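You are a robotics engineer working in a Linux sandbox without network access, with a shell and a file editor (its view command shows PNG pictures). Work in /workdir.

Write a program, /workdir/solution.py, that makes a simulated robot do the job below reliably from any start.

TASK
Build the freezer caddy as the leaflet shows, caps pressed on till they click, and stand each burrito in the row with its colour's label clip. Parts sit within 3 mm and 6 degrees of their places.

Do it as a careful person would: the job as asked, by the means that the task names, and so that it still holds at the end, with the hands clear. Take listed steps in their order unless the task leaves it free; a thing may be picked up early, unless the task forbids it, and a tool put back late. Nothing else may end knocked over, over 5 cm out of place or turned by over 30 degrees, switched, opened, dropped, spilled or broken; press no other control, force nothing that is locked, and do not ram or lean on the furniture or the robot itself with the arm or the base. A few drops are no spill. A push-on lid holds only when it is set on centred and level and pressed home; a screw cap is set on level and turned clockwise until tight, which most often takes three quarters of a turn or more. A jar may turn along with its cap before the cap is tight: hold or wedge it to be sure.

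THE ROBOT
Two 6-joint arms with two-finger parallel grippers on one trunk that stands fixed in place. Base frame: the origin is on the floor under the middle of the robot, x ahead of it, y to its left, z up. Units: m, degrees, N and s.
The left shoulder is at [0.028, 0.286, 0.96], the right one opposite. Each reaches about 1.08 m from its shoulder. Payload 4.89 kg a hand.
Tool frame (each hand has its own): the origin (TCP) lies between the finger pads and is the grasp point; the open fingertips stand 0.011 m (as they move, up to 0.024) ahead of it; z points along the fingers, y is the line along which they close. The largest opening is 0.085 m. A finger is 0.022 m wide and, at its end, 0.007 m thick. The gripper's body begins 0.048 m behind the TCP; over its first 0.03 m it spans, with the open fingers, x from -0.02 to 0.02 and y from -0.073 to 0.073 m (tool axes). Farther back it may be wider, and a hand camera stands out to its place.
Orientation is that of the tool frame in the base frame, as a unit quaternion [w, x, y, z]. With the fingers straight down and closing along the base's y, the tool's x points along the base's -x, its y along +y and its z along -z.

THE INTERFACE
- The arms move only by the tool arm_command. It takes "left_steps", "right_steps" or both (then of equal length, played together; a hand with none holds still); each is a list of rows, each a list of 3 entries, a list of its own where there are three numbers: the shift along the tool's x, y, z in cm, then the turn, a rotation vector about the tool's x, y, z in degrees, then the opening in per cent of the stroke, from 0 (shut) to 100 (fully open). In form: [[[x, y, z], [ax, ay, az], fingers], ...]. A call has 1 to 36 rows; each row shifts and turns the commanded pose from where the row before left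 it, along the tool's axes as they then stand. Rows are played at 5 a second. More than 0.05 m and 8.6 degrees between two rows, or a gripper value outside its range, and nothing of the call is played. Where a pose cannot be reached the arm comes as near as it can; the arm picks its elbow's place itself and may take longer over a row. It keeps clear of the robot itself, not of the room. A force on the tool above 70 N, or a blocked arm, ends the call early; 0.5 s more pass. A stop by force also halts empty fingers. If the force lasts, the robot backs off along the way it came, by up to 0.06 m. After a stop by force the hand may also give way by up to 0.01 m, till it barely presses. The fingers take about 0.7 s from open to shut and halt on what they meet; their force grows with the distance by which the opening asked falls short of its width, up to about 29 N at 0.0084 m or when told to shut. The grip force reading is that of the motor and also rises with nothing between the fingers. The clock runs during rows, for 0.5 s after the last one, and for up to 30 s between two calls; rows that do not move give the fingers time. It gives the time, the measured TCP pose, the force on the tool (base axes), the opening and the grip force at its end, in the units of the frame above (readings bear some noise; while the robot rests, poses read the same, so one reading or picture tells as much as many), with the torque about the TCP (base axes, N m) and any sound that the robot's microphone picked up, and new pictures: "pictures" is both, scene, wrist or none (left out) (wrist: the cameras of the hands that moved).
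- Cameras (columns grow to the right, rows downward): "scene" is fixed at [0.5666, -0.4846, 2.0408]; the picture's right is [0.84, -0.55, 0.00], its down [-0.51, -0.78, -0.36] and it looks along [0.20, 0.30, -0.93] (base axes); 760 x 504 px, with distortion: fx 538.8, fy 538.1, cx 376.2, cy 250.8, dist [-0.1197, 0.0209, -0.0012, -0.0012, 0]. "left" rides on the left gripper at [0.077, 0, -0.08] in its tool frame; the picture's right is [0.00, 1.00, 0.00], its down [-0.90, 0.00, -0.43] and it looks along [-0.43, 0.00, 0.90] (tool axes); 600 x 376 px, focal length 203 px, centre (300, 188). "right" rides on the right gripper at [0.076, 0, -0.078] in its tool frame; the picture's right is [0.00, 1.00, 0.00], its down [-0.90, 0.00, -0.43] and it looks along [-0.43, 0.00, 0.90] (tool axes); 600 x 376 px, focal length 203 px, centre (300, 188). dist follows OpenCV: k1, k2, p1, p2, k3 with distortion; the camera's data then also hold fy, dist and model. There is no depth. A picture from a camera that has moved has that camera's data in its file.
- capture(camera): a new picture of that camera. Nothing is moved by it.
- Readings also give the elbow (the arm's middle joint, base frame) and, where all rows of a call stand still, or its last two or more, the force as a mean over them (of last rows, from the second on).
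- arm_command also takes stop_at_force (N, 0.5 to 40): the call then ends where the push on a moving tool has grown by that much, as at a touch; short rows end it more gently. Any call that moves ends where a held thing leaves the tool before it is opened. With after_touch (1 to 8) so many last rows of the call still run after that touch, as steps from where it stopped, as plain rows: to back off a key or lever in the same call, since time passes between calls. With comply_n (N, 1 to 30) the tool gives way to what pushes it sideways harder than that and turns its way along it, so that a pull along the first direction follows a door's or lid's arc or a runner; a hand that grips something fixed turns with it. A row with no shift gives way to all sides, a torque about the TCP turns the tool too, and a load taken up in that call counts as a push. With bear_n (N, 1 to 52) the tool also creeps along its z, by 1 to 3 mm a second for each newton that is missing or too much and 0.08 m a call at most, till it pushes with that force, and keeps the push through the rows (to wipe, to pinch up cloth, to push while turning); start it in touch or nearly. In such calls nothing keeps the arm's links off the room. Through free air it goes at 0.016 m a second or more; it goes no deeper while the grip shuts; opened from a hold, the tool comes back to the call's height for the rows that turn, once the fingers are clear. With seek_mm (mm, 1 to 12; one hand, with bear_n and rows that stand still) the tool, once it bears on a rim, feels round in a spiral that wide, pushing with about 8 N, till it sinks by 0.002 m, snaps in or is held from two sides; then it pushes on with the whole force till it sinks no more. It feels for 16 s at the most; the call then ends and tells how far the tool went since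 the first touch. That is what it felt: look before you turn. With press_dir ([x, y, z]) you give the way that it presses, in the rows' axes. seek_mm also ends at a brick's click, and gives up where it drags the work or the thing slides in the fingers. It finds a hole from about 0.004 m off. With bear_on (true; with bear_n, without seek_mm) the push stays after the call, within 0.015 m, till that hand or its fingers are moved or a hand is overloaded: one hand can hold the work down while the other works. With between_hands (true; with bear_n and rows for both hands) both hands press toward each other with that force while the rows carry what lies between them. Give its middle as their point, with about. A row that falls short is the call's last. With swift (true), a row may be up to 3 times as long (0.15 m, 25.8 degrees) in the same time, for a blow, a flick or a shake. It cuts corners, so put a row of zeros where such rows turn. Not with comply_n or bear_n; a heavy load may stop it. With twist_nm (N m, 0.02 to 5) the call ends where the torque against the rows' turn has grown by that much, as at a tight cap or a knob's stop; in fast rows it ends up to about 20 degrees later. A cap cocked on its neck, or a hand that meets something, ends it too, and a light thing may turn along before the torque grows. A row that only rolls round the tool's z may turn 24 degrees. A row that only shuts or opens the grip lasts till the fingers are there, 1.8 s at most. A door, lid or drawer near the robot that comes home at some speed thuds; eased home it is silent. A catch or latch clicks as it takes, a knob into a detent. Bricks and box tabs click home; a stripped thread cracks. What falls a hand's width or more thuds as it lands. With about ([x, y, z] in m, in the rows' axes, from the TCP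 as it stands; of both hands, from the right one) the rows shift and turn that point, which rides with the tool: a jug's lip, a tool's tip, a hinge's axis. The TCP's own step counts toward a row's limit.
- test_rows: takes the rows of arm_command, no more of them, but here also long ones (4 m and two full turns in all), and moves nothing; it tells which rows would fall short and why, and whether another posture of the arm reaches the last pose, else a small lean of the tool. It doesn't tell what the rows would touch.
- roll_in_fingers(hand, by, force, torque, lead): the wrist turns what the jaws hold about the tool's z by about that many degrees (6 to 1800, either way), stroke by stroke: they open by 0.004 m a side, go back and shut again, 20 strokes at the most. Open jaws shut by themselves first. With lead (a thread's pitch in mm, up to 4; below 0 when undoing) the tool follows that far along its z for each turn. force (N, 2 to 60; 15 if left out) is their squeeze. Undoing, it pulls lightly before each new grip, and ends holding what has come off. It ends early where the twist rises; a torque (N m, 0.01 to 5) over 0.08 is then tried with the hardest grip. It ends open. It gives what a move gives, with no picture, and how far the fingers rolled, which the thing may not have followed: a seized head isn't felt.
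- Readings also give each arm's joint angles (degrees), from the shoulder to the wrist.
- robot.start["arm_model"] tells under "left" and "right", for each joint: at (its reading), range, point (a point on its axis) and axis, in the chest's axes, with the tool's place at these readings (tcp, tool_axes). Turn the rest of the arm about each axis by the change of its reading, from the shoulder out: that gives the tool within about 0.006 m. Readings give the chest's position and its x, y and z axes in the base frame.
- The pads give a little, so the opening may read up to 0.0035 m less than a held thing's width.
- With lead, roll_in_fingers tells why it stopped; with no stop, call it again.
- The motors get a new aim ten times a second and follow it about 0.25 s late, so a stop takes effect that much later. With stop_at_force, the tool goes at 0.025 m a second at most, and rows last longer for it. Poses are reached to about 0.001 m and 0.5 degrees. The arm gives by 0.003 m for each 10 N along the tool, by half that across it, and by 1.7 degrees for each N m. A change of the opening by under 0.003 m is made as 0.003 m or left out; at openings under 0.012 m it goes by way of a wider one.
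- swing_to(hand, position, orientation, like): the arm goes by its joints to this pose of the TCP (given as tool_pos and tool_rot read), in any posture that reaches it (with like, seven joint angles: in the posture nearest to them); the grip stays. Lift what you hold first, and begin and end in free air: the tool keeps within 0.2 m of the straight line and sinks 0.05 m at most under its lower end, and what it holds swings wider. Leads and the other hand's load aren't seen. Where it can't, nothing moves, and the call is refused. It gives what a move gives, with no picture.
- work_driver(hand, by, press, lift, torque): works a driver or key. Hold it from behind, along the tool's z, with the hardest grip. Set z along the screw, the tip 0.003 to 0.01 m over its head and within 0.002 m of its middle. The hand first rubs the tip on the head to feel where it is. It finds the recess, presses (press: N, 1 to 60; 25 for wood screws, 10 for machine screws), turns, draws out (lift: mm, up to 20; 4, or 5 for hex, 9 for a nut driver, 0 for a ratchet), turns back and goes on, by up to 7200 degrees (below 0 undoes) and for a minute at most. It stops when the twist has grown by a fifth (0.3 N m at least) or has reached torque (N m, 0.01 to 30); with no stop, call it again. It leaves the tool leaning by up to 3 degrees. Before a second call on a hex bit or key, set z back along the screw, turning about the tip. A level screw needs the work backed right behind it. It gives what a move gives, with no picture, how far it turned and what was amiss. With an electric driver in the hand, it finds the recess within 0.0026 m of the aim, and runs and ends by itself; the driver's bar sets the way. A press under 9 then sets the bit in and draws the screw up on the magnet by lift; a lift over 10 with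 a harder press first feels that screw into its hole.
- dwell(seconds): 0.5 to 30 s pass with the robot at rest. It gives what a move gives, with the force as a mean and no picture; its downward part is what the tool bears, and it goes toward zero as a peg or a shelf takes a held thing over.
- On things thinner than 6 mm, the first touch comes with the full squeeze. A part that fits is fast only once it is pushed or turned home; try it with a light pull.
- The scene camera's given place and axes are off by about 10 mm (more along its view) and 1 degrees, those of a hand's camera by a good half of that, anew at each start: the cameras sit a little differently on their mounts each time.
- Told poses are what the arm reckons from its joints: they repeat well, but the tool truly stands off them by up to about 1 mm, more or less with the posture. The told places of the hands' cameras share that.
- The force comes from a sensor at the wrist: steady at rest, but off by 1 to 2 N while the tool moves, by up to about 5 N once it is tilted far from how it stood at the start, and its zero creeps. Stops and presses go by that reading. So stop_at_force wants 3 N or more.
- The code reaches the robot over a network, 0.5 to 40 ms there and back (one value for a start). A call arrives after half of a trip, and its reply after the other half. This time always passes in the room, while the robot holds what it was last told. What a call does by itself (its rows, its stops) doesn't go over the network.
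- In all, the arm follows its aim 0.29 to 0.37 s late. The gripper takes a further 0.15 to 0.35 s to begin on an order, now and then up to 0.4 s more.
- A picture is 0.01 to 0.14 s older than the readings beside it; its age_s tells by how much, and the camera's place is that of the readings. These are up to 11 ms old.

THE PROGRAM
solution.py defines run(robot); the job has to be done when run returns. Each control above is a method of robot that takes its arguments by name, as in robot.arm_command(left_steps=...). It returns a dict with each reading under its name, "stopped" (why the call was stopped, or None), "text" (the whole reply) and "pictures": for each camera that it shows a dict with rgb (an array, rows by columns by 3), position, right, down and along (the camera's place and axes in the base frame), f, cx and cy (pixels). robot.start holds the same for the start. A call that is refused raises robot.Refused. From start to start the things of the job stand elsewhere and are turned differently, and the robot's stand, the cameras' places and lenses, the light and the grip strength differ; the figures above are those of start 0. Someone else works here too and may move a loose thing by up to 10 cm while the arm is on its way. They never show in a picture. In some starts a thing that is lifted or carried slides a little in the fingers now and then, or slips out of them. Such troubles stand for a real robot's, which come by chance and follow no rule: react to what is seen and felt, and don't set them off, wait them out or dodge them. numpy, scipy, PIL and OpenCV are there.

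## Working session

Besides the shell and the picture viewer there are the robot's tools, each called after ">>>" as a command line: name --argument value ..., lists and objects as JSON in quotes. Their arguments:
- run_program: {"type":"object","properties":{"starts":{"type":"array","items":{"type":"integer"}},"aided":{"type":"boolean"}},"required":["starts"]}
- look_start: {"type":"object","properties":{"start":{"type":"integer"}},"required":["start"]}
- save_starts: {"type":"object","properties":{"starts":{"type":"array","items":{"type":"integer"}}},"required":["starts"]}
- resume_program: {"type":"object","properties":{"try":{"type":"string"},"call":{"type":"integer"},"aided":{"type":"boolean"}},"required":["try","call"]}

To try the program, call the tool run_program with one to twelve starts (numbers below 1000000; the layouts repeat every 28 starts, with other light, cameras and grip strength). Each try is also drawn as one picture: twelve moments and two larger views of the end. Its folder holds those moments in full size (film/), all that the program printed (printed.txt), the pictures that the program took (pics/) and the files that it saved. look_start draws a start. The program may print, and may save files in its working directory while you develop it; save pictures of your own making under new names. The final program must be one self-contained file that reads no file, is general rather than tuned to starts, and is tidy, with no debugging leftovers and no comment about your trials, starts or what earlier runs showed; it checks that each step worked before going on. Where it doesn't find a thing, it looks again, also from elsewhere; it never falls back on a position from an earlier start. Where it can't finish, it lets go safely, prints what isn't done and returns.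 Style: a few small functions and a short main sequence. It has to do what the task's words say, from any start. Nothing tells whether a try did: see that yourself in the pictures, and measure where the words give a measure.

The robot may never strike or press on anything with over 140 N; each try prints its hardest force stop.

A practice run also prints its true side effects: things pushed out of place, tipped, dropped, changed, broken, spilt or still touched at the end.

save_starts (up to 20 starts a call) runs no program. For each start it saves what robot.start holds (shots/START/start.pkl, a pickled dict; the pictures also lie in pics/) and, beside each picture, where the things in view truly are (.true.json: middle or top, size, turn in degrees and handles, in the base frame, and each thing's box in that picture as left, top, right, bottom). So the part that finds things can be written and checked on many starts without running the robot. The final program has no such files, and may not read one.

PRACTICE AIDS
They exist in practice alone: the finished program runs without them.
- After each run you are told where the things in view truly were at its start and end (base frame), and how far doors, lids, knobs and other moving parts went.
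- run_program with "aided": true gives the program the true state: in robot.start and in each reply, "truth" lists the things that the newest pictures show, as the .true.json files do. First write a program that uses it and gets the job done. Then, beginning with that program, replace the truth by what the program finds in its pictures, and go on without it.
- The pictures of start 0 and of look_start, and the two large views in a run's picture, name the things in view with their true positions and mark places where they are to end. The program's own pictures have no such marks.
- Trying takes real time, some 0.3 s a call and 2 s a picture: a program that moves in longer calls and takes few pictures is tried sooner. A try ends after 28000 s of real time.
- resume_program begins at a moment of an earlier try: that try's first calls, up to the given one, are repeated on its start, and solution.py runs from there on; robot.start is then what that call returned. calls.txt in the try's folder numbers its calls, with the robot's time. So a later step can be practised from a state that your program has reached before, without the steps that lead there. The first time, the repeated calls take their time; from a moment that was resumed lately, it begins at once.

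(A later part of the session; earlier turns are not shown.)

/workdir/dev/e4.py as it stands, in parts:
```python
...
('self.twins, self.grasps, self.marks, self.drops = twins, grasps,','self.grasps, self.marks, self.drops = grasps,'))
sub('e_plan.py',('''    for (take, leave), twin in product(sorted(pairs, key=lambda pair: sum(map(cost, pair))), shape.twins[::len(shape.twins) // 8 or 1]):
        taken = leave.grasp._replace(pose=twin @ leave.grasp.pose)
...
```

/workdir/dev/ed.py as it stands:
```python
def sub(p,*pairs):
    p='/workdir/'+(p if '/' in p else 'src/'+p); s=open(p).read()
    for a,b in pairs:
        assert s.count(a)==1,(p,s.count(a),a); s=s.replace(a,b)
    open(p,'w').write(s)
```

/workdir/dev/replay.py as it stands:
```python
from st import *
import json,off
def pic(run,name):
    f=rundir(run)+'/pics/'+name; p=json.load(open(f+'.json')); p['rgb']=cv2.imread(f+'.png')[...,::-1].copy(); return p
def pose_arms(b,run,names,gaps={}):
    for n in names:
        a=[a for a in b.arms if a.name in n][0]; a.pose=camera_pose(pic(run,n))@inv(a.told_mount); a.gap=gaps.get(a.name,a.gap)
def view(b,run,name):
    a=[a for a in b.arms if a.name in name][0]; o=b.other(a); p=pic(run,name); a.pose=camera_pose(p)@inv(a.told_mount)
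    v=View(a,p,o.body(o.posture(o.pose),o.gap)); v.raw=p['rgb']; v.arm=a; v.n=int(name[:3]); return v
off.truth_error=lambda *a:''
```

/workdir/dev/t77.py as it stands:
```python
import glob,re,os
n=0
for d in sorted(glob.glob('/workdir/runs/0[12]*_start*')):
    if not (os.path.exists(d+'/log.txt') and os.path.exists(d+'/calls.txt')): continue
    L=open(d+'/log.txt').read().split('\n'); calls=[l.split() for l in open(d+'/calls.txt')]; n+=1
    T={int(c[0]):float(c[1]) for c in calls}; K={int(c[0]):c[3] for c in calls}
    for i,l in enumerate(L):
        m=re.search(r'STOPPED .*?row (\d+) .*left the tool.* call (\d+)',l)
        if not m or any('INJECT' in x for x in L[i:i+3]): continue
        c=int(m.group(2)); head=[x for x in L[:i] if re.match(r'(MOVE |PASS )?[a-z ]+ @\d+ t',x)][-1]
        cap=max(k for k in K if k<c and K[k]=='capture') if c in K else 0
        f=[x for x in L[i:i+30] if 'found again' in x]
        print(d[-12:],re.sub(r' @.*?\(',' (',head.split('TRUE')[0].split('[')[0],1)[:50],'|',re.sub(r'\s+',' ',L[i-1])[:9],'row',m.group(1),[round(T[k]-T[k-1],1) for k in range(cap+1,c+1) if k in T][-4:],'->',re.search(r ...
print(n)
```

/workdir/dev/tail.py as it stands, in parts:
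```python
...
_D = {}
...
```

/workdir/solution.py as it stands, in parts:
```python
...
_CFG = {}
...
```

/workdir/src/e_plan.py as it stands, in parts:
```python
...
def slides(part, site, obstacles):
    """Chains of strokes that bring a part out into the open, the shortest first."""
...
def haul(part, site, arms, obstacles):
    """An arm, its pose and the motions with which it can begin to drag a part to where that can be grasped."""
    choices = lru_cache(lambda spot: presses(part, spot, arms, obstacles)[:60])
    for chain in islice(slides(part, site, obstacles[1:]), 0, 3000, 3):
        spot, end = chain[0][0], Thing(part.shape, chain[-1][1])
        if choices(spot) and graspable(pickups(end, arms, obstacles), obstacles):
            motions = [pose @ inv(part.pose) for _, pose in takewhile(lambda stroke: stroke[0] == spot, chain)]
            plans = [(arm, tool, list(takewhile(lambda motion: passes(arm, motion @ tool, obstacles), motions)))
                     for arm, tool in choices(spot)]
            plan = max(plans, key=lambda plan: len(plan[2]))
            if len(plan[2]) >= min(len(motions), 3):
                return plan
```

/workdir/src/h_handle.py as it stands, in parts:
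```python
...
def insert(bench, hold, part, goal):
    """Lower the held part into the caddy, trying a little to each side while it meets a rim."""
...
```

```bash
cd /workdir && cat src/h_*.py dev/tail.py dev/t79.py dev/t80.py dev/st.py dev/odd.sh
```

```text
# ---------------------------------------------------------------- handling

def check_reach(arm, *poses):
    if not all(arm.reaches(pose, slack=5) for pose in poses):
        raise Misplanned(f"the {arm.name} arm would not reach")


def follow_part(bench, hold, part):
    """Look at the part with the hand that is about to grasp it; returns the hold for where it is now."""
    before, local = part.pose, part.local
    match = refit([bench.look(arm) for arm in (hold.arm, part.holder) if arm], part, bench.things, (8, 5, 3, 2))
    print("   before grasp", round(match, 2), offset(before, part.pose).round(1))  #DBG
    if match < MATCH:
        part.local = local
    if match < TRACE:
        raise Trouble(f"the {part.shape.name} is not where it was")
    motion = part.pose @ inv(before)
    return hold._replace(tool=motion @ hold.tool, away=motion @ hold.away, above=motion @ hold.above)


def approach(bench, hold, part):
    """Bring the open fingers round a part, anew if it is not where it seemed to be; returns the hold."""
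    seen = follow_part(bench, hold, part)
    for _ in range(3):
        hold = seen
        check_reach(hold.arm, hold.away, hold.tool, hold.above)
        hold.arm.move([hold.away, hold.tool], step=4, stop_at_force=6)
        seen = follow_part(bench, hold, part)
        if within(hold.tool, seen.tool, 5 + part.shape.rounding / 4, 10):
            return hold
    raise Trouble(f"the {part.shape.name} keeps moving")


def close_in(bench, hold, part):
    """Go to a part and shut the fingers on it; returns the hold as it was made."""
    arm, grasp = hold.arm, hold.grasp
    arm.grip(min(arm.opening, grasp.opening))
    bench.travel(arm, hold.away)
    arm.grip(grasp.opening)
    try:
        hold = approach(bench, hold, part)
        arm.settle(hold.tool)
        arm.grip(0)
        print("   gripped", round(arm.gap, 1), offset(hold.tool, arm.pose).round(1), arm.force)  #DBG
        if not -3.5 < arm.gap - grasp.width < 7:
            raise Trouble(f"the {part.shape.name} was not grasped")
    except Trouble:
        arm.grip(grasp.opening)
        arm.follow([arm.pose @ shift(z=offset(arm.pose, hold.away)[2])], step=15)
        raise
    part.local, part.holder, arm.grasp, arm.sag = inv(grasp.pose), arm, grasp, part.shape.sag
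    return hold


def take(bench, hold, part):
    """Grasp a part and lift it clear, unless it is in hand already."""
    if not part.holder:
        bench.stand_by(bench.other(hold.arm))
        hold.arm.move([close_in(bench, hold, part).above], step=10)


def post_lookout(bench, hold):
    """Bring the free hand's camera to where it sees the held part over its place, from another side if it can."""
    arm, lookout = hold.arm, bench.other(hold.arm)
    sweep = [link for tool in (hold.tool, hold.away) for link in arm.body(arm.posture(tool), hold.grasp.opening)]
    target = (2 * hold.pose + bench.base.pose)[:3, 3] / 3 + [0, 0, 20]
    heading = np.degrees(np.arctan2(*-(inv(bench.site) @ hold.tool)[1::-1, 0]))
    stops = product((260, 320, 400), (55, 45), (45, 30, 60, 15, 80))
    for distance, tilt, side in sorted(stops, key=lambda stop: abs(90 - lookout.side * stop[2] - heading) < 25):
        pose = lookout.looking(target, bench.site @ pointing(90 - lookout.side * side, tilt), distance)
        if lookout.reaches(pose) and bench.margin(lookout, pose, sweep) > 25:
            print("   lookout", distance, tilt, side)  #DBG
            return bench.travel(lookout, pose)


def inspect(bench, arm, part, tight, starts, loose):
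    """Refit the caddy and a part to both hands' pictures; returns how well the part matches.

    Small errors are allowed for first, then a caddy that was pushed, then a part that is far off."""
    views, base = (bench.look(arm), bench.look(bench.other(arm))), bench.base
    sights = list(product(views, {base, part, *bench.built()}))
    frames = {base: [1.5, 1.5, 0.7, 0, 0, 0.7], part: tight, views[1]: [1.2, 1.2, 1.2, 0.2, 0.2, 0.2]}
    before = [frame.local for frame in frames]  #DBG
    match = fit(sights, bench.things, frames)
    pushed = reconsider(bench, views, base, match[base], [base.local], [6, 6, 0, 0, 0, 3])
    if reconsider(bench, views, part, match[part], starts, loose) or pushed:
        print("   (reconsidered)", pushed, round(match[base], 2), round(match[part], 2))  #DBG
        match = fit(sights, bench.things, frames)
    print("   inspect @%d" % views[0].n, round(match[bench.base], 2), round(match[part], 2), *[offset(b, f.local).round(1) for b, f in zip(before, frames)][:2], truth_error(bench, part))  #DBG
    if match[base] < MATCH * 0.7:
        raise Trouble("the caddy is not where it was")
    return match[part]


def find_in_hand(bench, arm, part):
    """See how the held part sits in the fingers, where it may have slid or swung; returns how well it matches."""
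    swing, twist = 6 if part.shape.radius > 40 else 0.4, 4 if part.shape.rounding > 10 else 0.3
    starts = [inv(arm.pose) @ shift(z=-slide) @ arm.pose @ turn(y=swing * angle) @ part.local
              for slide, angle in product((0, 8, 16, 24), (0, 1.7, -1.7))]
    return inspect(bench, arm, part, [2, 0.3, 1, 0.2, 0.4, 0.2], starts, [5, twist / 2, 5, twist, swing, twist])


def lower(arm, part, tool, goal):
    """Push the held part straight down; tells whether it went home."""
    if part.shape is CAP:
        arm.follow([shift(z=-18) @ tool, tool], step=3, stop_at_force=20)
        return "snap" in arm.heard
    arm.follow([shift(z=-4) @ tool, tool], step=2, stop_at_force=4.5)
    return not arm.stopped or (part.pose - goal)[2, 3] < (8 if part.shape.radius > 40 else 4.5)


def let_go(hold, part, local, holder=None):
    """Open the fingers and draw them back."""
    arm = hold.arm
    arm.grip(hold.grasp.opening)
    part.local, part.holder = local, holder
    arm.move([arm.pose @ inv(hold.tool) @ hold.away], step=10)


def check_seat(bench, arm, part):
    """See that a part has stayed in its place after the fingers left it."""
    seat, play = part.local, 3 if part.shape.rounding > 10 else 1
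    match = inspect(bench, arm, part, [play, play, 0.7, play, play, 1],
                    [shift(z=lift) @ seat for lift in (0, 8, 16)], [play, play, 4, play, play, 1])
    if part.shape is not CAP and (match < TRACE or (part.local - seat)[2, 3] > 3 + 2 * play):
        part.attach(None)
        raise Trouble(f"the {part.shape.name} did not stay in its place")
    part.local = part.local if play > 1 else seat


def insert(bench, hold, part, goal):
    """Lower the held part into the caddy, trying a little to each side while it meets a rim."""
    arm, base = hold.arm, bench.base
    release, hover = inv(base.pose) @ hold.pose, shift(z=(hold.above - hold.tool)[2, 3])
    bench.travel(arm, arm.drawn_in(shift(z=arm.sag) @ hold.above))
    post_lookout(bench, hold)
    for x, y in part.shape.offsets:
        match = find_in_hand(bench, arm, part)
        tool = base.pose @ release @ shift(x, y) @ inv(part.local)
        if match < (MATCH if x or y else 0) or not within(inv(arm.grasp.pose), part.local, 45, 25):
            raise Trouble(f"the {part.shape.name} sits badly in the fingers")
        check_reach(arm, hover @ tool, tool)
        arm.settle(hover @ tool)
        home = lower(arm, part, tool, base.pose @ goal)
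        print("   lowered" if home else "   JAMMED", (x, y), bool(arm.stopped), arm.heard, offset(tool, arm.pose).round(1), arm.force, round(arm.gap, 1))  #DBG
        if home:
            break
        arm.move([hover @ tool], step=10)
    else:
        raise Trouble(f"the {part.shape.name} does not go home")
    let_go(hold, part, shift(z=(goal - release)[2, 3]) @ release, base)
    check_seat(bench, arm, part)


def free_spots(bench, part):
    """Other poses in which a part could rest, the handiest first."""
    shape, obstacles = part.shape, bench.without(part)[1:]
    if shape in PANELS:
        return bench.free_slots(SLOTS[:-1])

    def cost(place):
        middle = placed(place, np.array([[0, 0, 20]]))
        space = min(thing.shape.distance(placed(inv(thing.pose), middle))[0] for thing in obstacles)
        return place[0, 3] + norm((place - part.pose)[:2, 3]) + 6 * max(shape.radius + 60 - space, 0)

    places = sorted((bench.site @ shift(x, y) for x in range(-440, 441, 40) for y in range(-120, 121, 40)), key=cost)
    spots = (place @ turn(z=yaw) @ rest for place, rest, yaw in product(places[:24:2], shape.rests, range(0, 360, 30)))
    return (spot for spot in spots
            if clearance([Thing(shape, spot)], obstacles) > 15 and not within(spot, part.pose, 30, 20))


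def check_spot(bench, arm, part):
    """See that a part is where it was left."""
    before = part.pose  #DBG
    match = refit([bench.look(arm)], part, bench.things, (14, 10, 6, 4, 2))
    print("   left at", round(match, 2), offset(before, part.pose).round(1), truth_error(bench, part))  #DBG
    if match < MATCH:
        raise Trouble(f"the {part.shape.name} did not stay where it was put")


def put_down(bench, hold, part):
    """Lower the held part till it rests and let it go. A panel is tried to each side until it enters its slot."""
    arm = hold.arm
    bench.travel(arm, arm.drawn_in(shift(z=arm.sag) @ hold.above))
    for aside in (0, 2, -2, 4, -4):
        motion = shift(*hold.pose[:3, 1] * aside)
        arm.follow([motion @ hold.above, motion @ shift(z=-15) @ hold.tool], step=2, stop_at_force=4.5)
        if part.shape not in PANELS or (arm.pose - hold.tool)[2, 3] < 17:
            let_go(hold, part, motion @ hold.pose)
            return check_spot(bench, arm, part)
        arm.move([motion @ hold.above], step=10)
    raise Trouble(f"the {part.shape.name} does not go into the rack")


def set_aside(bench, part, goal=None, limit=np.inf):
    """Move a part to a free spot, if asked to one from where it can be taken to a goal at a limited cost.

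    Tells whether there is such a spot."""
    shape, obstacles = part.shape, bench.without(part)
    takes = pickups(part, bench.arms, obstacles, shape.skews)

    def onward(spot):
        return direct(shape, pickups(Thing(shape, spot), bench.arms, obstacles), goal, obstacles, shape.drops)

    def plans():
        for spot in free_spots(bench, part):
            then = [] if goal is None else onward(spot)
            now = then is not None and total_cost(then) < limit and direct(shape, takes, spot, obstacles)
            if now:
                yield [*now, *then]

    plan = graspable(takes, obstacles) and min(islice(plans(), 6), key=total_cost, default=None)
    if plan:
        print("MOVE", shape.name, describe(bench, part), "to", describe(bench, Thing(shape, plan[1].pose)), *map(describe_hold, plan))  #DBG
        take(bench, plan[0], part)
        put_down(bench, plan[1], part)
    return bool(plan)


def hand_over(bench, part, goal):
    """Pass a part from one hand to the other, into a grasp that suits its goal. Tells whether there is a way."""
    obstacles = bench.without(part)
    places = [placed(bench.site, np.array(place)) for place in product((-200, 0, 200), (-50,), (120, 170, 220))]
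    takes = pickups(part, bench.arms, obstacles, part.shape.skews)
    plan = relay(part.shape, takes, goal, bench.arms, places, obstacles)
    if plan:
        print("PASS", part.shape.name, describe(bench, part), *map(describe_hold, plan), (inv(bench.site) @ plan[1].pose)[:3, 3])  #DBG
        first, give, receive = plan
        take(bench, first, part)
        bench.stand_by(receive.arm)
        bench.travel(give.arm, give.tool)
        close_in(bench, receive, part)
        give.arm.grip(give.grasp.opening)
        give.arm.move([give.away], step=10)
        bench.stand_by(give.arm)
    return bool(plan)


def drag(bench, part):
    """Slide a part out into the open with the fingertips pressed on it. Tells whether there is a way."""
    plan = not part.holder and haul(part, bench.site, bench.arms, bench.without(part))
    if plan:
        arm, tool, motions = plan
        print("DRAG", part.shape.name, describe(bench, part), "to", describe(bench, Thing(part.shape, motions[-1] @ part.pose))[:-25], len(motions), arm.name, arm.posture(tool).round())  #DBG
        bench.stand_by(bench.other(arm))
        arm.grip(0)
        bench.travel(arm, shift(z=40) @ tool)
        arm.follow([shift(z=-10) @ tool], step=2, stop_at_force=3.5)
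        print("   touched", offset(tool, arm.pose).round(1), arm.force)  #DBG
        arm.follow([motion @ arm.pose for motion in motions], step=7, bear_n=4, press_dir=list(-tool[2, :3]))
        print("   dragged", offset(motions[-1] @ tool, arm.pose).round(1), arm.force)  #DBG
        arm.move([shift(z=40) @ motions[-1] @ tool], step=10)
        part.local = motions[-1] @ part.pose
        check_spot(bench, arm, part)
    return bool(plan)


def rearrange(bench, parts, goal):
    """Make it easier to bring one of these parts to goal: by another grasp, or by more room round it."""
    ways = (hand_over, set_aside) if parts[0].shape in PANELS else (set_aside, hand_over)
    near = [thing for thing in bench.held_by(None)
            if isinstance(thing.shape, Part) and thing not in parts and clearance([thing], parts) < 30]
    if not (any(way(bench, part, goal) for way in ways for part in parts)
            or any(set_aside(bench, part) for part in near) or any(drag(bench, part) for part in parts + near)):
        raise Trouble(f"the {parts[0].shape.name} is out of reach")


def easiest(bench, parts, goal):
    """The one of these like parts that is best taken straight to goal, and the holds for that, if there are any."""
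    shape = parts[0].shape
    for skews in ((0,), shape.skews):
        plans = {part: direct(shape, pickups(part, bench.arms, bench.without(part), skews), goal,
                              bench.without(part), shape.drops) for part in parts}
        part = min(filter(plans.get, parts), key=lambda part: total_cost(plans[part]), default=None)
        if part:
            return part, plans[part]
    return None, None


def advance(bench, shape, goal):
    """Put a part of this shape into its place, or else where that can be done next."""
    target, loose = bench.base.pose @ goal, bench.loose(shape)
    parts = bench.loads() or [part for part in loose if part.askew] or loose
    if not parts:
        raise Trouble(f"no {shape.name} is in sight")
    part, holds = easiest(bench, parts, target)
    if not holds:
        rearrange(bench, parts, target)
    elif total_cost(holds) < FAIR or not set_aside(bench, part, target, FAIR):
        print(shape.name, describe(bench, part), *map(describe_hold, holds))  #DBG
        take(bench, holds[0], part)
        insert(bench, holds[1], part, goal)


def recover(bench, side):
    """After trouble: feel what the hands still hold, lift them clear and look over everything again.

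    A part other than a panel is then put down, to be grasped afresh."""
    for arm in bench.arms:
        for part in bench.held_by(arm):
            arm.sag = part.shape.sag * 2
            if not arm.still_holds():
                bench.things.remove(part)
        if bench.held_by(arm) or bench.margin(arm, arm.pose) < 8:
            arm.follow([shift(z=60) @ arm.pose], step=5, stop_at_force=8)
    views = look_round(bench, AROUND_BASE + OVER_COUNTER, side)
    relocate(bench, views)
    found = update(bench, views, anyhow=True)
    for thing in found:
        views += look_round(bench, CLOSE_UP, side, (inv(bench.site) @ thing.pose)[:3, 3])
    update(bench, views, anyhow=True, doubted=found)
    for part in bench.loads():
        if part.shape not in PANELS:
            set_aside(bench, part)


def install(bench, shape, goal):
    """Work at one step until its part is in place."""
    trouble, sides = None, [0, 35, -30, 15, 50]
    for _ in range(12):
        try:
            if trouble:
                recover(bench, sides.pop(0))
            if not bench.filled(goal):
                advance(bench, shape, goal)
            if bench.filled(goal):
                return
            trouble = None
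        except Trouble as error:
            print("TROUBLE", error, "@%d" % _R.n)  #DBG
            trouble = None if isinstance(error, Misplanned) else error
            if not sides:
                break
    raise trouble or Trouble(f"the {shape.name} is out of reach")


def withdraw(bench):
    """Put down whatever is still in hand and move the arms clear."""
    for part in bench.loads():
        with suppress(Trouble):
            set_aside(bench, part)
    for arm in bench.arms:
        with suppress(Trouble):
            for part in bench.held_by(arm):
                arm.follow([shift(z=-300) @ arm.pose], step=4, stop_at_force=5)
                arm.grip(arm.grasp.opening)
                part.attach(None)
                arm.follow([arm.pose @ shift(z=-60)], step=10)
            bench.stand_by(arm)


def run(robot):
    bench = Bench(robot)
    try:
        update(bench, find_base(bench) + look_round(bench, OVER_COUNTER))
        for shape, goal in STEPS:
            install(bench, shape, goal)
    except Trouble as trouble:
        print(f"Stopped, as {trouble}. Not in place: {', '.join(shape.name for shape, _ in bench.missing())}.")
    withdraw(bench)


# ---- development helpers
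import pickle as _pickle, time as _time, traceback as _tb, io as _io
np.set_printoptions(suppress=True, linewidth=200, precision=2)
import builtins as _b
def print(*a):
    with open('log.txt', 'a') as f: _b.print(*a, file=f)
    if str(a[0]).startswith(('Stopped', 'END', 'Traceback')): _b.print(*a)
class _Rec:
    def __init__(s, robot): s.r, s.n, s.start, s.Refused, s.truth, s.t = robot, 0, robot.start, robot.Refused, {}, 0; s.note(robot.start)
    def note(s, r):
        s.t = r.get('time_s', s.t)
        for p in (r.get('pictures') or {}).values(): p['n'] = s.n
        if r.get('truth') is not None: s.truth = r['truth']
        if r.get('heard') and r['heard'] != 'snap': print('   HEARD', r['heard'], 'call', s.n)
        if r.get('stopped') and 'as much as was asked' not in r['stopped']: print('   STOPPED', r['stopped'], 'call', s.n)
        odd = [l for l in r.get('text', '').split('\n') if l and 'joints allow' not in l and not l.startswith(('left_', 'right_', 'chest', 'time', 'heard', 'stopped', 'picture'))]
        if odd and 'time_s' in r and s.n: print('   TEXT', odd, s.n)
        return r
    def arm_command(s, **k):
        s.n += 1
        if _D.get('now') and _D['now'][0] == _D.get('phase'):
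            key = [a for a in k if a.endswith('_steps')][0]; rows = k[key]
            if rows[0][2] == 0 and len(rows) > 2:
                cut = max(int(_D['now'][1] * (len(rows) - 2 if _D['phase'] != 'lower' else 8)), 0); gap = (_B[0].arms[key[0] == 'r'].gap + 9) / .85
                tail = (rows[cut:cut + 3] + [[[0, 0, 0], [0, 0, 0], 0]] * 6)[:6]
                k = {key: rows[:cut][:30] + [[a, b, gap] for a, b, _ in tail]}
                r = s.note(s.r.arm_command(**k)); s.n += 1
                print('INJECT', _D.pop('now'), 'row', cut, 'of', len(rows), 'at', (inv(_B[0].site) @ np.r_[np.multiply(r[key[:-5] + 'tool_pos'], 1000), 1])[:3].round(), '@%d' % s.n)
                r = s.note(s.r.arm_command(**{key: [[[0, 0, 0], [0, 0, 0], 0]] * 6})); r['stopped'] = 'the held thing left the tool'
                return r
        return s.note(s.r.arm_command(**k))
    def capture(s, **k): s.n += 1; return s.note(s.r.capture(**k))
    def dwell(s, **k): s.n += 1; return s.note(s.r.dwell(**k))
def describe(bench, t):
    P = inv(bench.site) @ t.pose
    up = int(np.argmax(abs(P[2, :3]))); ax = 0 if up == 2 or 'burr' not in t.shape.name else 2
    return '@%d t%d (%.0f %.0f %.0f up%s%s yaw %.0f) %s' % (_R.n, _R.t, *P[:3, 3], '+-'[int(P[2, up] < 0)], 'xyz'[up], np.degrees(np.arctan2(P[1, ax], P[0, ax])), truth_error(bench, t))
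def describe_hold(h):
    p = h.arm.posture(h.tool)
    return '[%s c%.0f t%.0f r%.0f e%.0f s%.0f o%.0f g(%.0f %.0f)]' % (h.arm.name[0].upper(), h.cost, np.degrees(np.arccos(min(1, -h.tool[2, 2]))), np.degrees(np.arcsin(h.tool[2, 1])), p[2], p[5], h.grasp.opening, h.grasp.pose[0, 3], h.grasp.pose[2, 3])
def truth_error(bench, t):
    c = [o for o in _R.truth if o['name'].split()[-1] == t.shape.name.split()[-1]]
    if not c: return ''
    o = min(c, key=lambda o: norm(np.multiply(o['centre'], 1000) - t.pose[:3, 3]))
    return 'TRUE%s tilt %s' % (((np.multiply(o['centre'], 1000) - t.pose[:3, 3]) @ bench.site[:3, :3]).round(1), o.get('tilt'))
class _P(_pickle.Pickler):
    def persistent_id(s, o):
        if isinstance(o, type) and o.__name__ in ('Thing', 'Frame', 'View', 'Arm', 'Bench', 'Grasp', 'Hold'): return ('global', o.__name__)
        if isinstance(o, Shape):
            n = [k for k, v in globals().items() if v is o]
            return ('global', n[0]) if n else ('fingers', [g for g in range(-2, 90) if fingers(g) is o][0])
        if isinstance(o, _Rec): return ('none',)
        if isinstance(o, np.ndarray) and o.size > 20000: return ('none',)
_vi = View.__init__
def _vinit(self, arm, picture, *a):
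    _vi(self, arm, picture, *a); self.n, self.arm = picture['n'], arm
    if _B[0] is not None:
        with open('state.pkl', 'ab') as f: _B[0].truth = _R.truth; _P(f).dump((self.n, self, _B[0]))
View.__init__ = _vinit
_B = [None]; _bi = Bench.__init__
def _binit(self, robot): _bi(self, robot); _B[0] = self
Bench.__init__ = _binit
_D = {}
def _phased(f, name):
    def g(*a, **k):
        old = _D.get('phase'); _D['phase'] = name if name != 'carry' or a[0].held_by(a[1]) else None
        try: return f(*a, **k)
        finally: _D['phase'] = old
    return g
Bench.travel, take, lower = _phased(Bench.travel, 'carry'), _phased(take, 'lift'), _phased(lower, 'lower')
_install = install
def install(bench, shape, goal):
    i = [g is goal for _, g in STEPS].index(True)
    if i > _CFG.get('last', 99): return
    rng = np.random.default_rng([_R.seed, i, _CFG.get('seed', 0)]); _D.pop('now', None)
    if i in _CFG.get('drops', {}): _D['now'] = _CFG['drops'][i]
    elif rng.random() < _CFG.get('p', 0): _D['now'] = (str(rng.choice(['carry', 'lower', 'lift'], p=[.8, .1, .1])), round(rng.random(), 2))
    try: _install(bench, shape, goal)
    except Trouble as t:
        print('FAILED', i, shape.name, t, '@%d' % _R.n); _D['fails'] = _D.get('fails', 0) + 1
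        if not _CFG.get('p') or _D['fails'] > 1 or bench.loads(): raise
def _resume(robot):
    import base64
    class U(_pickle.Unpickler):
        def persistent_load(s, p): return None if p[0] == 'none' else fingers(p[1]) if p[0] == 'fingers' else globals()[p[1]]
    b = _B[0] = U(_io.BytesIO(base64.b64decode(_CFG['state']))).load()[2]; b.robot = robot
    for a in b.arms: a.robot = robot; a.read(robot.start)
    try:
        if _CFG.get('recover'): recover(b, 0)
        for shape, goal in STEPS: install(b, shape, goal)
    except Trouble as t: print('Stopped', t)
    withdraw(b)
_run = _resume if 'state' in _CFG else run
def run(robot):
    global _R
    _R = _Rec(robot); _R.n = _CFG.get('n', 0); _R.seed = int(abs(robot.start['left_tool_pos'][0] * 1e4 + robot.start['right_tool_pos'][1] * 1e7)); t0 = _time.process_time()
    try: _run(_R)
    except Exception: print(_tb.format_exc())
    print('END calls', _R.n, 'time', _R.t, 'cpu', round(_time.process_time() - t0))
from replay import *
off.describe=lambda b,t:''
def desc(b,P):
    P=inv(b.site)@P; return '(%.0f %.0f %.0f yaw %.0f)'%(*P[:3,3],np.degrees(np.arctan2(P[1,0],P[0,0])))
def chain(b,p,goal,n=7):
    out=[]
    for i in range(n):
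        t0=time.time(); ob=b.without(p)
        if graspable(pickups(p,b.arms,ob,p.shape.skews),ob): return True,out
        plan=haul(p,b.site,b.arms,ob)
        if not plan: return False,out+['none %.0fs'%(time.time()-t0)]
        p.local=plan[2][-1]@p.pose; out.append('%s%d %s %.0fs'%(plan[0].name[0],len(plan[2]),desc(b,p.pose),time.time()-t0))
    return False,out
if __name__=='__main__':
    S=states('026_start103'); b,v=get(S,max(n for n in S[1] if n<=170)); p=b.loose(LONG_DIVIDER)[0]
    p.local=shift(997,-77,912)@turn(z=-80)@turn(x=-90); print(desc(b,p.pose),clearance([p],b.without(p)[1:]),chain(b,p,None))
    S=states('026_start100'); b,v=get(S,max(n for n in S[1] if n<=150)); p=b.loose(SHORT_DIVIDER)[0]
    p.local=shift(820,-293,934)@turn(z=-73)@turn(x=-62); print(desc(b,p.pose),clearance([p],b.without(p)[1:]),chain(b,p,None))
from t79 import *
S=states('026_start103'); b,v=get(S,max(n for n in S[1] if n<=170)); p=b.loose(LONG_DIVIDER)[0]; ob=b.without(p)
for t in b.things[2:]:
    if not t.holder: print(t.shape.name,desc(b,t.pose),end='; ')
print()
for name,ob in (('all',ob),('fixed',[t for t in ob if not isinstance(t.shape,Part) or t.holder])):
  rows={}
  t0=time.time(); n=0
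  for yaw in (0,30,60,90,120,150):
    for y in range(200,-161,-30):
        s=''
        for x in range(130,540,25):
            t=Thing(p.shape,b.site@shift(x,y,2)@turn(z=yaw)@turn(x=90))
            if clearance([t],ob[1:])<2: s+='.'; continue
            n+=1; s+='G' if graspable(pickups(t,b.arms,ob),ob) else '-'
        rows[y]=rows.get(y,'')+s+' | '
  print(name,(time.time()-t0)/n)
  for y in rows: print('%4d'%y,rows[y])
from off import *
ORDER={}
class U(pickle.Unpickler):
    def persistent_load(s,p): return None if p[0]=='none' else fingers(p[1]) if p[0]=='fingers' else globals()[p[1]]
def rundir(r): return sorted(glob.glob('/workdir/runs/*%s'%r))[-1]
def revive(v,d):
    if v.light is not None: return v
    f=[f for f in sorted(glob.glob(d+'/pics/*.png'),key=lambda f:int(f.split('/')[-1].split('_')[0])) if '/000_' not in f][ORDER[d].index(v.n)]; assert v.arm.name in f; v.raw=cv2.imread(f)[...,::-1].copy()
    keep=dict(local=v.local,robot_parts=v.robot_parts)
    View.__init__(v,v.arm,dict(rgb=v.raw,f=v.focal,cx=v.centre[0]+.5,cy=v.centre[1]+.5),[]); v.__dict__.update(keep); return v
def states(r):
    d=rundir(r); f=open(d+'/state.pkl','rb'); out={}
    while True:
        try: n,v,b=U(f).load(); out[n]=(v,b)
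        except EOFError: ORDER[d]=list(out); return d,out
def get(S,*ns):
    """views ns in the bench of the last one"""
    d,o=S; b=o[ns[-1]][1]; vs=[]
    for n in ns:
        v=revive(o[n][0],d); v.mount=[a for a in b.arms if a.name==v.arm.name][0].mount; vs.append(v)
    return (b,*vs)
#!/bin/bash
for r in "$@"; do echo "== $r"; grep -v "^\.\|TEXT\|lookout" $(ls -d /workdir/runs/*$r | tail -1)/log.txt | grep -E "TROUBLE|JAMMED|MOVE|PASS|DRAG|dragged|touched|left at|doubted|again|NOT found|Stopped|FAILED|Traceback|Error|INJECT|STOPPED" | grep -v "slipped out\|doubted" | sed -e 's/  */ /g' -e 's/\[ /[/g' -e 's/ \]/]/g' -e 's/-0\. /0 /g' -e 's/\. / /g' -e 's/\.]/]/g' -e 's/ t[0-9]* (/ (/g' -e 's/found again/F/' -e 's/\[\([0-9.]*\) [0-9. ]*\] \(askew \)\?@/\1 \2@/' -e 's/stopped in row/row/' -e 's/; the commanded.*one//' -e 's/ of [0-9]* at/ at/' | awk '/JAMMED/{j++; if(j>1) next} !/JAMMED/{if(j>1) print "  x" j; j=0} {k=$1 $2 $3; if($1=="F" && k==pk && $0 ~ /TRUE\[-?0/) next; pk=k; print}' | cut -c1-${W:-120} | head -${N:-45}; done
```

```bash
cd /workdir && cat dev/off.py dev/replay.py dev/ed.py | head -80; ls runs | tail -20; ls start0/pics; cd v && OMP_NUM_THREADS=1 timeout 550 python ../dev/t80.py 2>&1 | head -40
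```

```text
import glob,pickle,sys,os,time
for f in sorted(glob.glob('/workdir/src/*.py')): exec(compile(open(f).read(),f,'exec'))
sys.path.insert(0,'/workdir/dev'); sys.path.insert(0,'/workdir')
from mont import mont
np.set_printoptions(suppress=True,linewidth=200,precision=2)
def truth(s):
    import json
    out={}
    for c in ('scene','left','right'):
        for t in json.load(open(f'/workdir/shots/{s}/pics/000_{c}.true.json'))['things']: out[(t['name'],tuple(t['centre']))]=t
    return list(out.values())
class FakeRobot:
    def __init__(s,k): s.start=pickle.load(open(f'/workdir/shots/{k}/start.pkl','rb'))
LOGS={int(f.split('start')[1].split('/')[0]):f for f in sorted(glob.glob('/workdir/runs/01[01]*/log.pkl'))}
def load(k):
    L=pickle.load(open(LOGS[k],'rb')); arms={n:Arm(FakeRobot(k),n) for n in ('left','right')}; V=[]
    for l in L:
        a=arms[l['arm']]; a.pose=l['pose']; a.gap=l['gap']; v=View(a,l['pic'],[]); v.tag=l['tag']; v.arm=a; v.raw=l['pic']['rgb']; V.append(v)
    return arms,V
def true_things(k):
    out=[]; T=truth(k); b=[t for t in T if t['name']=='caddy base'][0]; nclip=0
    for t in T:
        P=shift(*np.array(t['centre'])*1000)@turn(z=t['yaw']); n=t['name']
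        if n=='caddy base': out.append(Thing(BASE,P@shift(z=-41)))
        elif n=='frozen burrito': out.append(Thing(RED_BURRITO if t['centre'][1]>b['centre'][1] else GREEN_BURRITO,P@turn(x=90)))
        elif n=='label clip': out.append(Thing(RED_CLIP,P@turn(x=t['tilt'])))
        else: out.append(Thing({s.name:s for s in (SIDE_PANEL,END_PANEL,SHORT_DIVIDER,LONG_DIVIDER)}[n],P))
    return out
def draw(v,things,others=None,K=2,reach=1.5,crop=None):
    im=cv2.resize(v.raw[...,::-1],None,fx=K,fy=K,interpolation=cv2.INTER_CUBIC)
    for t in things:
        p,n,seen,ok=v.edges(t,things if others is None else others,reach); uv=v.project(t.pose,p); e=((uv-seen)*n).sum(1)
        for q,e_,o in zip(uv,e,ok): cv2.circle(im,tuple(np.round(q*K+K/2-.5).astype(int)),1,(255,0,255) if not o else (0,255,0) if abs(e_)<0.5 else (0,0,255) if e_>0 else (255,0,0),-1)
    return im[::-1,::-1].copy()
def wire(v,things,K=3,gamma=.7):
    im=cv2.resize(v.raw[...,::-1],None,fx=K,fy=K,interpolation=cv2.INTER_CUBIC); im=np.clip((im/255.)**gamma*255,0,255).astype('u1')
    for f in things:
        for p in f.shape.pieces:
            uv=(v.project(f.pose,p)*K+K/2-.5).round().astype('i4')
            if len(p)!=8: cv2.polylines(im,[cv2.convexHull(uv)],True,(0,255,0),1); continue
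            for a in range(8):
                for b in (1,2,4):
                    if not a&b: cv2.line(im,tuple(map(int,uv[a])),tuple(map(int,uv[a|b])),(0,255,0),1)
    return im
def around(im,v,pose,K,w,h):
    c=(v.project(pose,np.zeros(3))*K).astype(int); im=np.pad(im,((h,h),(w,w),(0,0))); x,y=np.clip(c[0],0,600*K)+w-w//2,np.clip(c[1],0,376*K)+h-h//2
    return im[y:y+h,x:x+w][::-1,::-1].copy()
def calib(arms,V,base):
    for a in arms.values():
        vs=[v for v in V if v.arm is a and v.tag in('cal','first')]; L={base:[10,10,2,0,0,4],a.mount:[6,6,10,1,1,1]}
        fit(product(vs,[base]),[],L,(14,14,12,8,5,3)); q=fit([(v,t) for v in vs for t in (base,v.robot_parts[-1])],[],L,(5,3,2,1.5,1.5))
    return q
from st import *
import json,off
def pic(run,name):
    f=rundir(run)+'/pics/'+name; p=json.load(open(f+'.json')); p['rgb']=cv2.imread(f+'.png')[...,::-1].copy(); return p
def pose_arms(b,run,names,gaps={}):
    for n in names:
        a=[a for a in b.arms if a.name in n][0]; a.pose=camera_pose(pic(run,n))@inv(a.told_mount); a.gap=gaps.get(a.name,a.gap)
def view(b,run,name):
    a=[a for a in b.arms if a.name in name][0]; o=b.other(a); p=pic(run,name); a.pose=camera_pose(p)@inv(a.told_mount)
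    v=View(a,p,o.body(o.posture(o.pose),o.gap)); v.raw=p['rgb']; v.arm=a; v.n=int(name[:3]); return v
off.truth_error=lambda *a:''
def sub(p,*pairs):
    p='/workdir/'+(p if '/' in p else 'src/'+p); s=open(p).read()
    for a,b in pairs:
        assert s.count(a)==1,(p,s.count(a),a); s=s.replace(a,b)
    open(p,'w').write(s)
023_start35
023_start37
023_start39
023_start42
023_start43
023_start45
023_start51
023_start54
024_start59
024_start60
024_start67
024_start71
025_start100
025_start101
025_start102
025_start103
025_start104
025_start105
026_start100
026_start103
000_left.json
000_left.png
000_right.json
000_right.png
000_scene.json
000_scene.png
leaflet (0 171 0 yaw -0); rack (-215 -55 0 yaw 1); rack (234 -50 0 yaw 0); long divider (234 25 38 yaw 1); red burrito (-385 -57 21 yaw -89); red burrito (-366 -134 21 yaw 82); red burrito (-394 36 21 yaw -76); green burrito (420 79 21 yaw -74); green burrito (404 -48 21 yaw -89); green burrito (417 -122 21 yaw 87); red clip (136 -169 17 yaw 78); green clip (72 -176 17 yaw 68); cap (-9 -118 8 yaw -75); cap (108 -122 8 yaw 85); cap (-87 -161 8 yaw -92); cap (4 -173 8 yaw -21); 
all 0.08617974766369524
 200 .......---------- | .......---------- | ......----------- | .....------------ | ......----------- | .......---------- | 
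 170 .......---------- | ......---------.. | .....------.....- | .....----......-- | ......----....--- | .......----.----- | 
 140 .......---------- | ....--------..... | ........--....... | ......GG-......-G | ......-.......--- | .......-......--- | 
 110 -------.......... | ...-.....-....... | .........-......- | ........G......GG | .......-.......-- | ................- | 
  80 ................. | ................- | ...............GG | ........G......GG | .......G........G | ................. | 
  50 ................. | ..............--- | ...............GG | .-.............GG | ........G.......G | ................. | 
  20 ..........------- | ................G | ................G | .-.............GG | ................. | ................. | 
 -10 ................. | ................G | ................G | .-.............GG | ...............GG | ...............-- | 
 -40 ................. | ................. | ...............GG | .-.............GG | ...............GG | ................G | 
 -70 ................. | ................. | ................. | ...............GG | ...............GG | ................. | 
-100 ................. | ................. | ................G | ...............GG | ................G | ................G | 
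-130 ................. | ................. | ...............GG | ...............GG | ................G | ................. | 
-160 ................. | ...............GG | ...............GG | ........G......GG | ................G | ................. | 
fixed 0.09052384519852655
 200 .......---------- | .......---------- | ......----------- | .....------------ | ......----------- | .......---------- | 
 170 .......---------- | ......----------- | .....------------ | .....---GGGGGG--- | ......----------- | .......---------- | 
 140 .......---------- | ....------------- | ........---GGGGGG | ......GGGGGGGGGGG | ......-GGGG------ | .......---------- | 
 110 ----------------- | ...-.....-------- | .........-GGGGGGG | ........GGGGGGGGG | .......GGGGGGG--- | .......---------- | 
  80 ..........------- | ..........---GGGG | .........GGGGGGGG | ........GGGGGGGGG | .......GGGGGGGGGG | .......---------- | 
  50 ..........------- | ..........GGGGGGG | .........GGGGGGGG | .-......GGGGGGGGG | ........GGGGGGGGG | .........G------- | 
  20 ..........------- | ..........GGGGGGG | .........GGGGGGGG | .-......GGGGGGGGG | .........GGGGGGGG | ..........GG----- | 
 -10 ..........------- | ..........GGGGGGG | .........GGGGGGGG | .-......GGGGGGGGG | .........GGGGGGGG | ..........GGGGG-- | 
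 -40 ..........GGGGGGG | ..........GGGGGGG | .........GGGGGGGG | .-......GGGGGGGGG | .........GGGGGGGG | ..........GGGGGGG | 
 -70 ..........GGGGGGG | ..........GGGGGGG | .........GGGGGGGG | .-......GGGGGGGGG | .........GGGGGGGG | ..........GGGGGGG | 
-100 ..........GGGGGGG | ..........GGGGGGG | .........GGGGGGGG | .G......GGGGGGGGG | .........GGGGGGGG | ..........GGGGGGG | 
-130 ..........GGGGGGG | ..........GGGGGGG | ........GGGGGGGGG | .G......GGGGGGGGG | .........GGGGGGGG | ..........GGGGGGG | 
-160 ..........GGGGGGG | ........GGGGGGGGG | ........GGGGGGGGG | .G......GGGGGGGGG | .G.......GGGGGGGG | G.........GGGGGGG | 
```

View /workdir/start0/pics/000_scene.png

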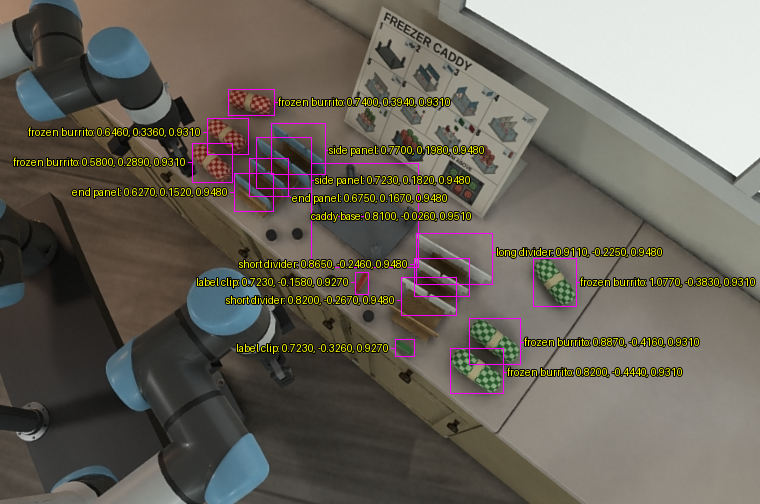

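```bash
cd /workdir && python - <<'E'
import sys; sys.path.insert(0,'dev')
from ed import sub
sub('e_plan.py',("islice(slides(part, site, obstacles[1:]), 0, 3000, 3)","islice(slides(part, site, obstacles[1:]), 4000)"))
E
cd v && OMP_NUM_THREADS=1 timeout 570 python ../dev/t79.py
```

```text
(204 91 2 yaw -7) 1.2214683847578431 (False, ['r4 (284 111 2 yaw -7) 20s', 'r1 (304 131 2 yaw -7) 21s', 'r1 (304 114 2 yaw 8) 8s', 'r1 (304 134 2 yaw 8) 116s', 'r1 (324 134 2 yaw 8) 32s', 'r1 (328 117 2 yaw 23) 72s', 'r1 (348 117 2 yaw 23) 5s'])
(215 -86 24 yaw -1) -6.567449264264241 (True, ['r15 (515 -86 24 yaw -1) 2s'])
```

```bash
cd /workdir && python - <<'E'
import sys; sys.path.insert(0,'dev')
from ed import sub
sub('dev/tail.py',
("cut = max(int(_D['now'][1] * (len(rows) - 2 if _D['phase'] != 'lower' else 8)), 0);","cut = min(int(_D['now'][1]), len(rows) - 2) if _D['now'][1] > 1 else max(int(_D['now'][1] * (len(rows) - 2 if _D['phase'] != 'lower' else 8)), 0);"),
("    elif rng.random() < _CFG.get('p', 0):","    elif _CFG.get('early'): _D['now'] = ('carry', int(rng.integers(2, 10))) if rng.random() < _CFG['p'] else None\n    elif rng.random() < _CFG.get('p', 0):"))
sub('e_plan.py',("islice(slides(part, site, obstacles[1:]), 4000)","islice(slides(part, site, obstacles[1:]), 1200)"))
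E
python build.py early=1 p=1 last=6 seed=1; cd v; OMP_NUM_THREADS=1 python ../dev/t77.py 2>&1 | tail -25
```

```text
1626 lines
/workdir/v/../dev/t77.py:13: DeprecationWarning: 'count' is passed as positional argument
  print(d[-12:],re.sub(r' @.*?\(',' (',head.split('TRUE')[0].split('[')[0],1)[:50],'|',re.sub(r'\s+',' ',L[i-1])[:9],'row',m.group(1),[round(T[k]-T[k-1],1) for k in range(cap+1,c+1) if k in T][-4:],'->',re.search(r'(askew)? @.*?(\(.*?\)).*?(tilt \d+)?$',f[0]).group(2,3) if f else None)
s/014_start5 side panel (-229 34 38 up+z yaw -0)  |  TEXT ["l row 7 [1.5, 1.7, 1.9] -> None
/016_start15 end panel (-216 -123 38 up+z yaw 0)  |  gripped  row 5 [1.0, 1.1, 1.2, 1.7] -> None
/016_start15 MOVE red clip (85 -113 5 up+y yaw 178)  |  HEARD th row 19 [1.0, 2.1, 1.0, 4.3] -> None
/016_start17 end panel (-224 -127 38 up+z yaw -1)  |  gripped  row 4 [1.1, 1.1, 1.6, 1.5] -> None
s/018_start0 short divider (226 -13 38 up+z yaw 7)  |  gripped  row 5 [1.1, 1.2, 1.4, 1.7] -> ('(216 -14 38 up+z yaw 7)', 'tilt 0')
s/018_start0 green burrito (422 149 21 up+y yaw -15)  |  gripped  row 25 [1.0, 2.2, 1.0, 5.6] -> ('(163 73 21 up+y yaw -151)', 'tilt 90')
s/018_start5 end panel (-227 -119 38 up+z yaw 1)  |  gripped  row 8 [1.0, 1.3, 1.6, 2.1] -> ('(-144 -90 30 up+z yaw -2)', 'tilt 37')
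s/019_start0 green burrito (259 6 199 up+z yaw 90)  |  HEARD th row 18 [1.1, 1.6, 3.4, 4.2] -> ('(419 -82 21 up+y yaw -142)', 'tilt 90')
/019_start18 end panel (-239 -56 38 up+z yaw -3)  |  gripped  row 5 [1.1, 1.5, 1.5, 1.6] -> ('(-226 -79 34 up-y yaw 176)', 'tilt 90')
/019_start19 short divider (223 -29 38 up+z yaw 0)  |  gripped  row 5 [1.5, 1.5, 1.9] -> ('(191 -55 35 up-y yaw -175)', 'tilt 90')
s/020_start0 long divider (220 38 38 up+z yaw 7)  |  gripped  row 7 [1.2, 1.6, 2.1] -> ('(212 20 34 up-y yaw -148)', 'tilt 90')
/020_start18 side panel (-233 43 38 up+z yaw -4)  |  gripped  row 11 [1.7, 1.5, 2.8] -> ('(-114 -20 25 up+y yaw -174)', 'tilt 89')
/020_start19 end panel (-227 -78 38 up+z yaw -0)  |  gripped  row 3 [1.1, 1.5, 1.5, 1.2] -> ('(-225 -78 38 up+z yaw 0)', 'tilt 0')
/022_start34 green clip (498 -35 17 up+z yaw 86)  |  gripped  row 23 [1.2, 2.2, 1.1, 5.2] -> ('(406 45 21 up+y yaw -1)', 'tilt 90')
/022_start36 side panel (-225 34 38 up+z yaw 0)  |  gripped  row 5 [1.1, 1.3, 1.7] -> ('(-225 34 38 up+z yaw 0)', 'tilt 0')
/022_start36 end panel (-224 -116 38 up+z yaw 1)  |  gripped  row 5 [1.3, 1.7, 1.7] -> ('(-202 -116 38 up+z yaw 0)', 'tilt 0')
/024_start59 side panel (-226 -26 38 up+z yaw 2)  |  gripped  row 7 [1.0, 1.2, 1.4, 1.9] -> ('(-167 -0 38 up+z yaw 3)', 'tilt 26')
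/024_start67 green burrito (396 -131 21 up+y yaw -5)  |  gripped  row 5 [1.0, 2.0, 1.0, 1.7] -> ('(373 -122 21 up+y yaw -10)', 'tilt 90')
/024_start71 short divider (230 -70 38 up+z yaw 1)  |  gripped  row 5 [1.0, 1.1, 1.2, 1.9] -> ('(228 -70 38 up+z yaw 1)', 'tilt 0')
80
```

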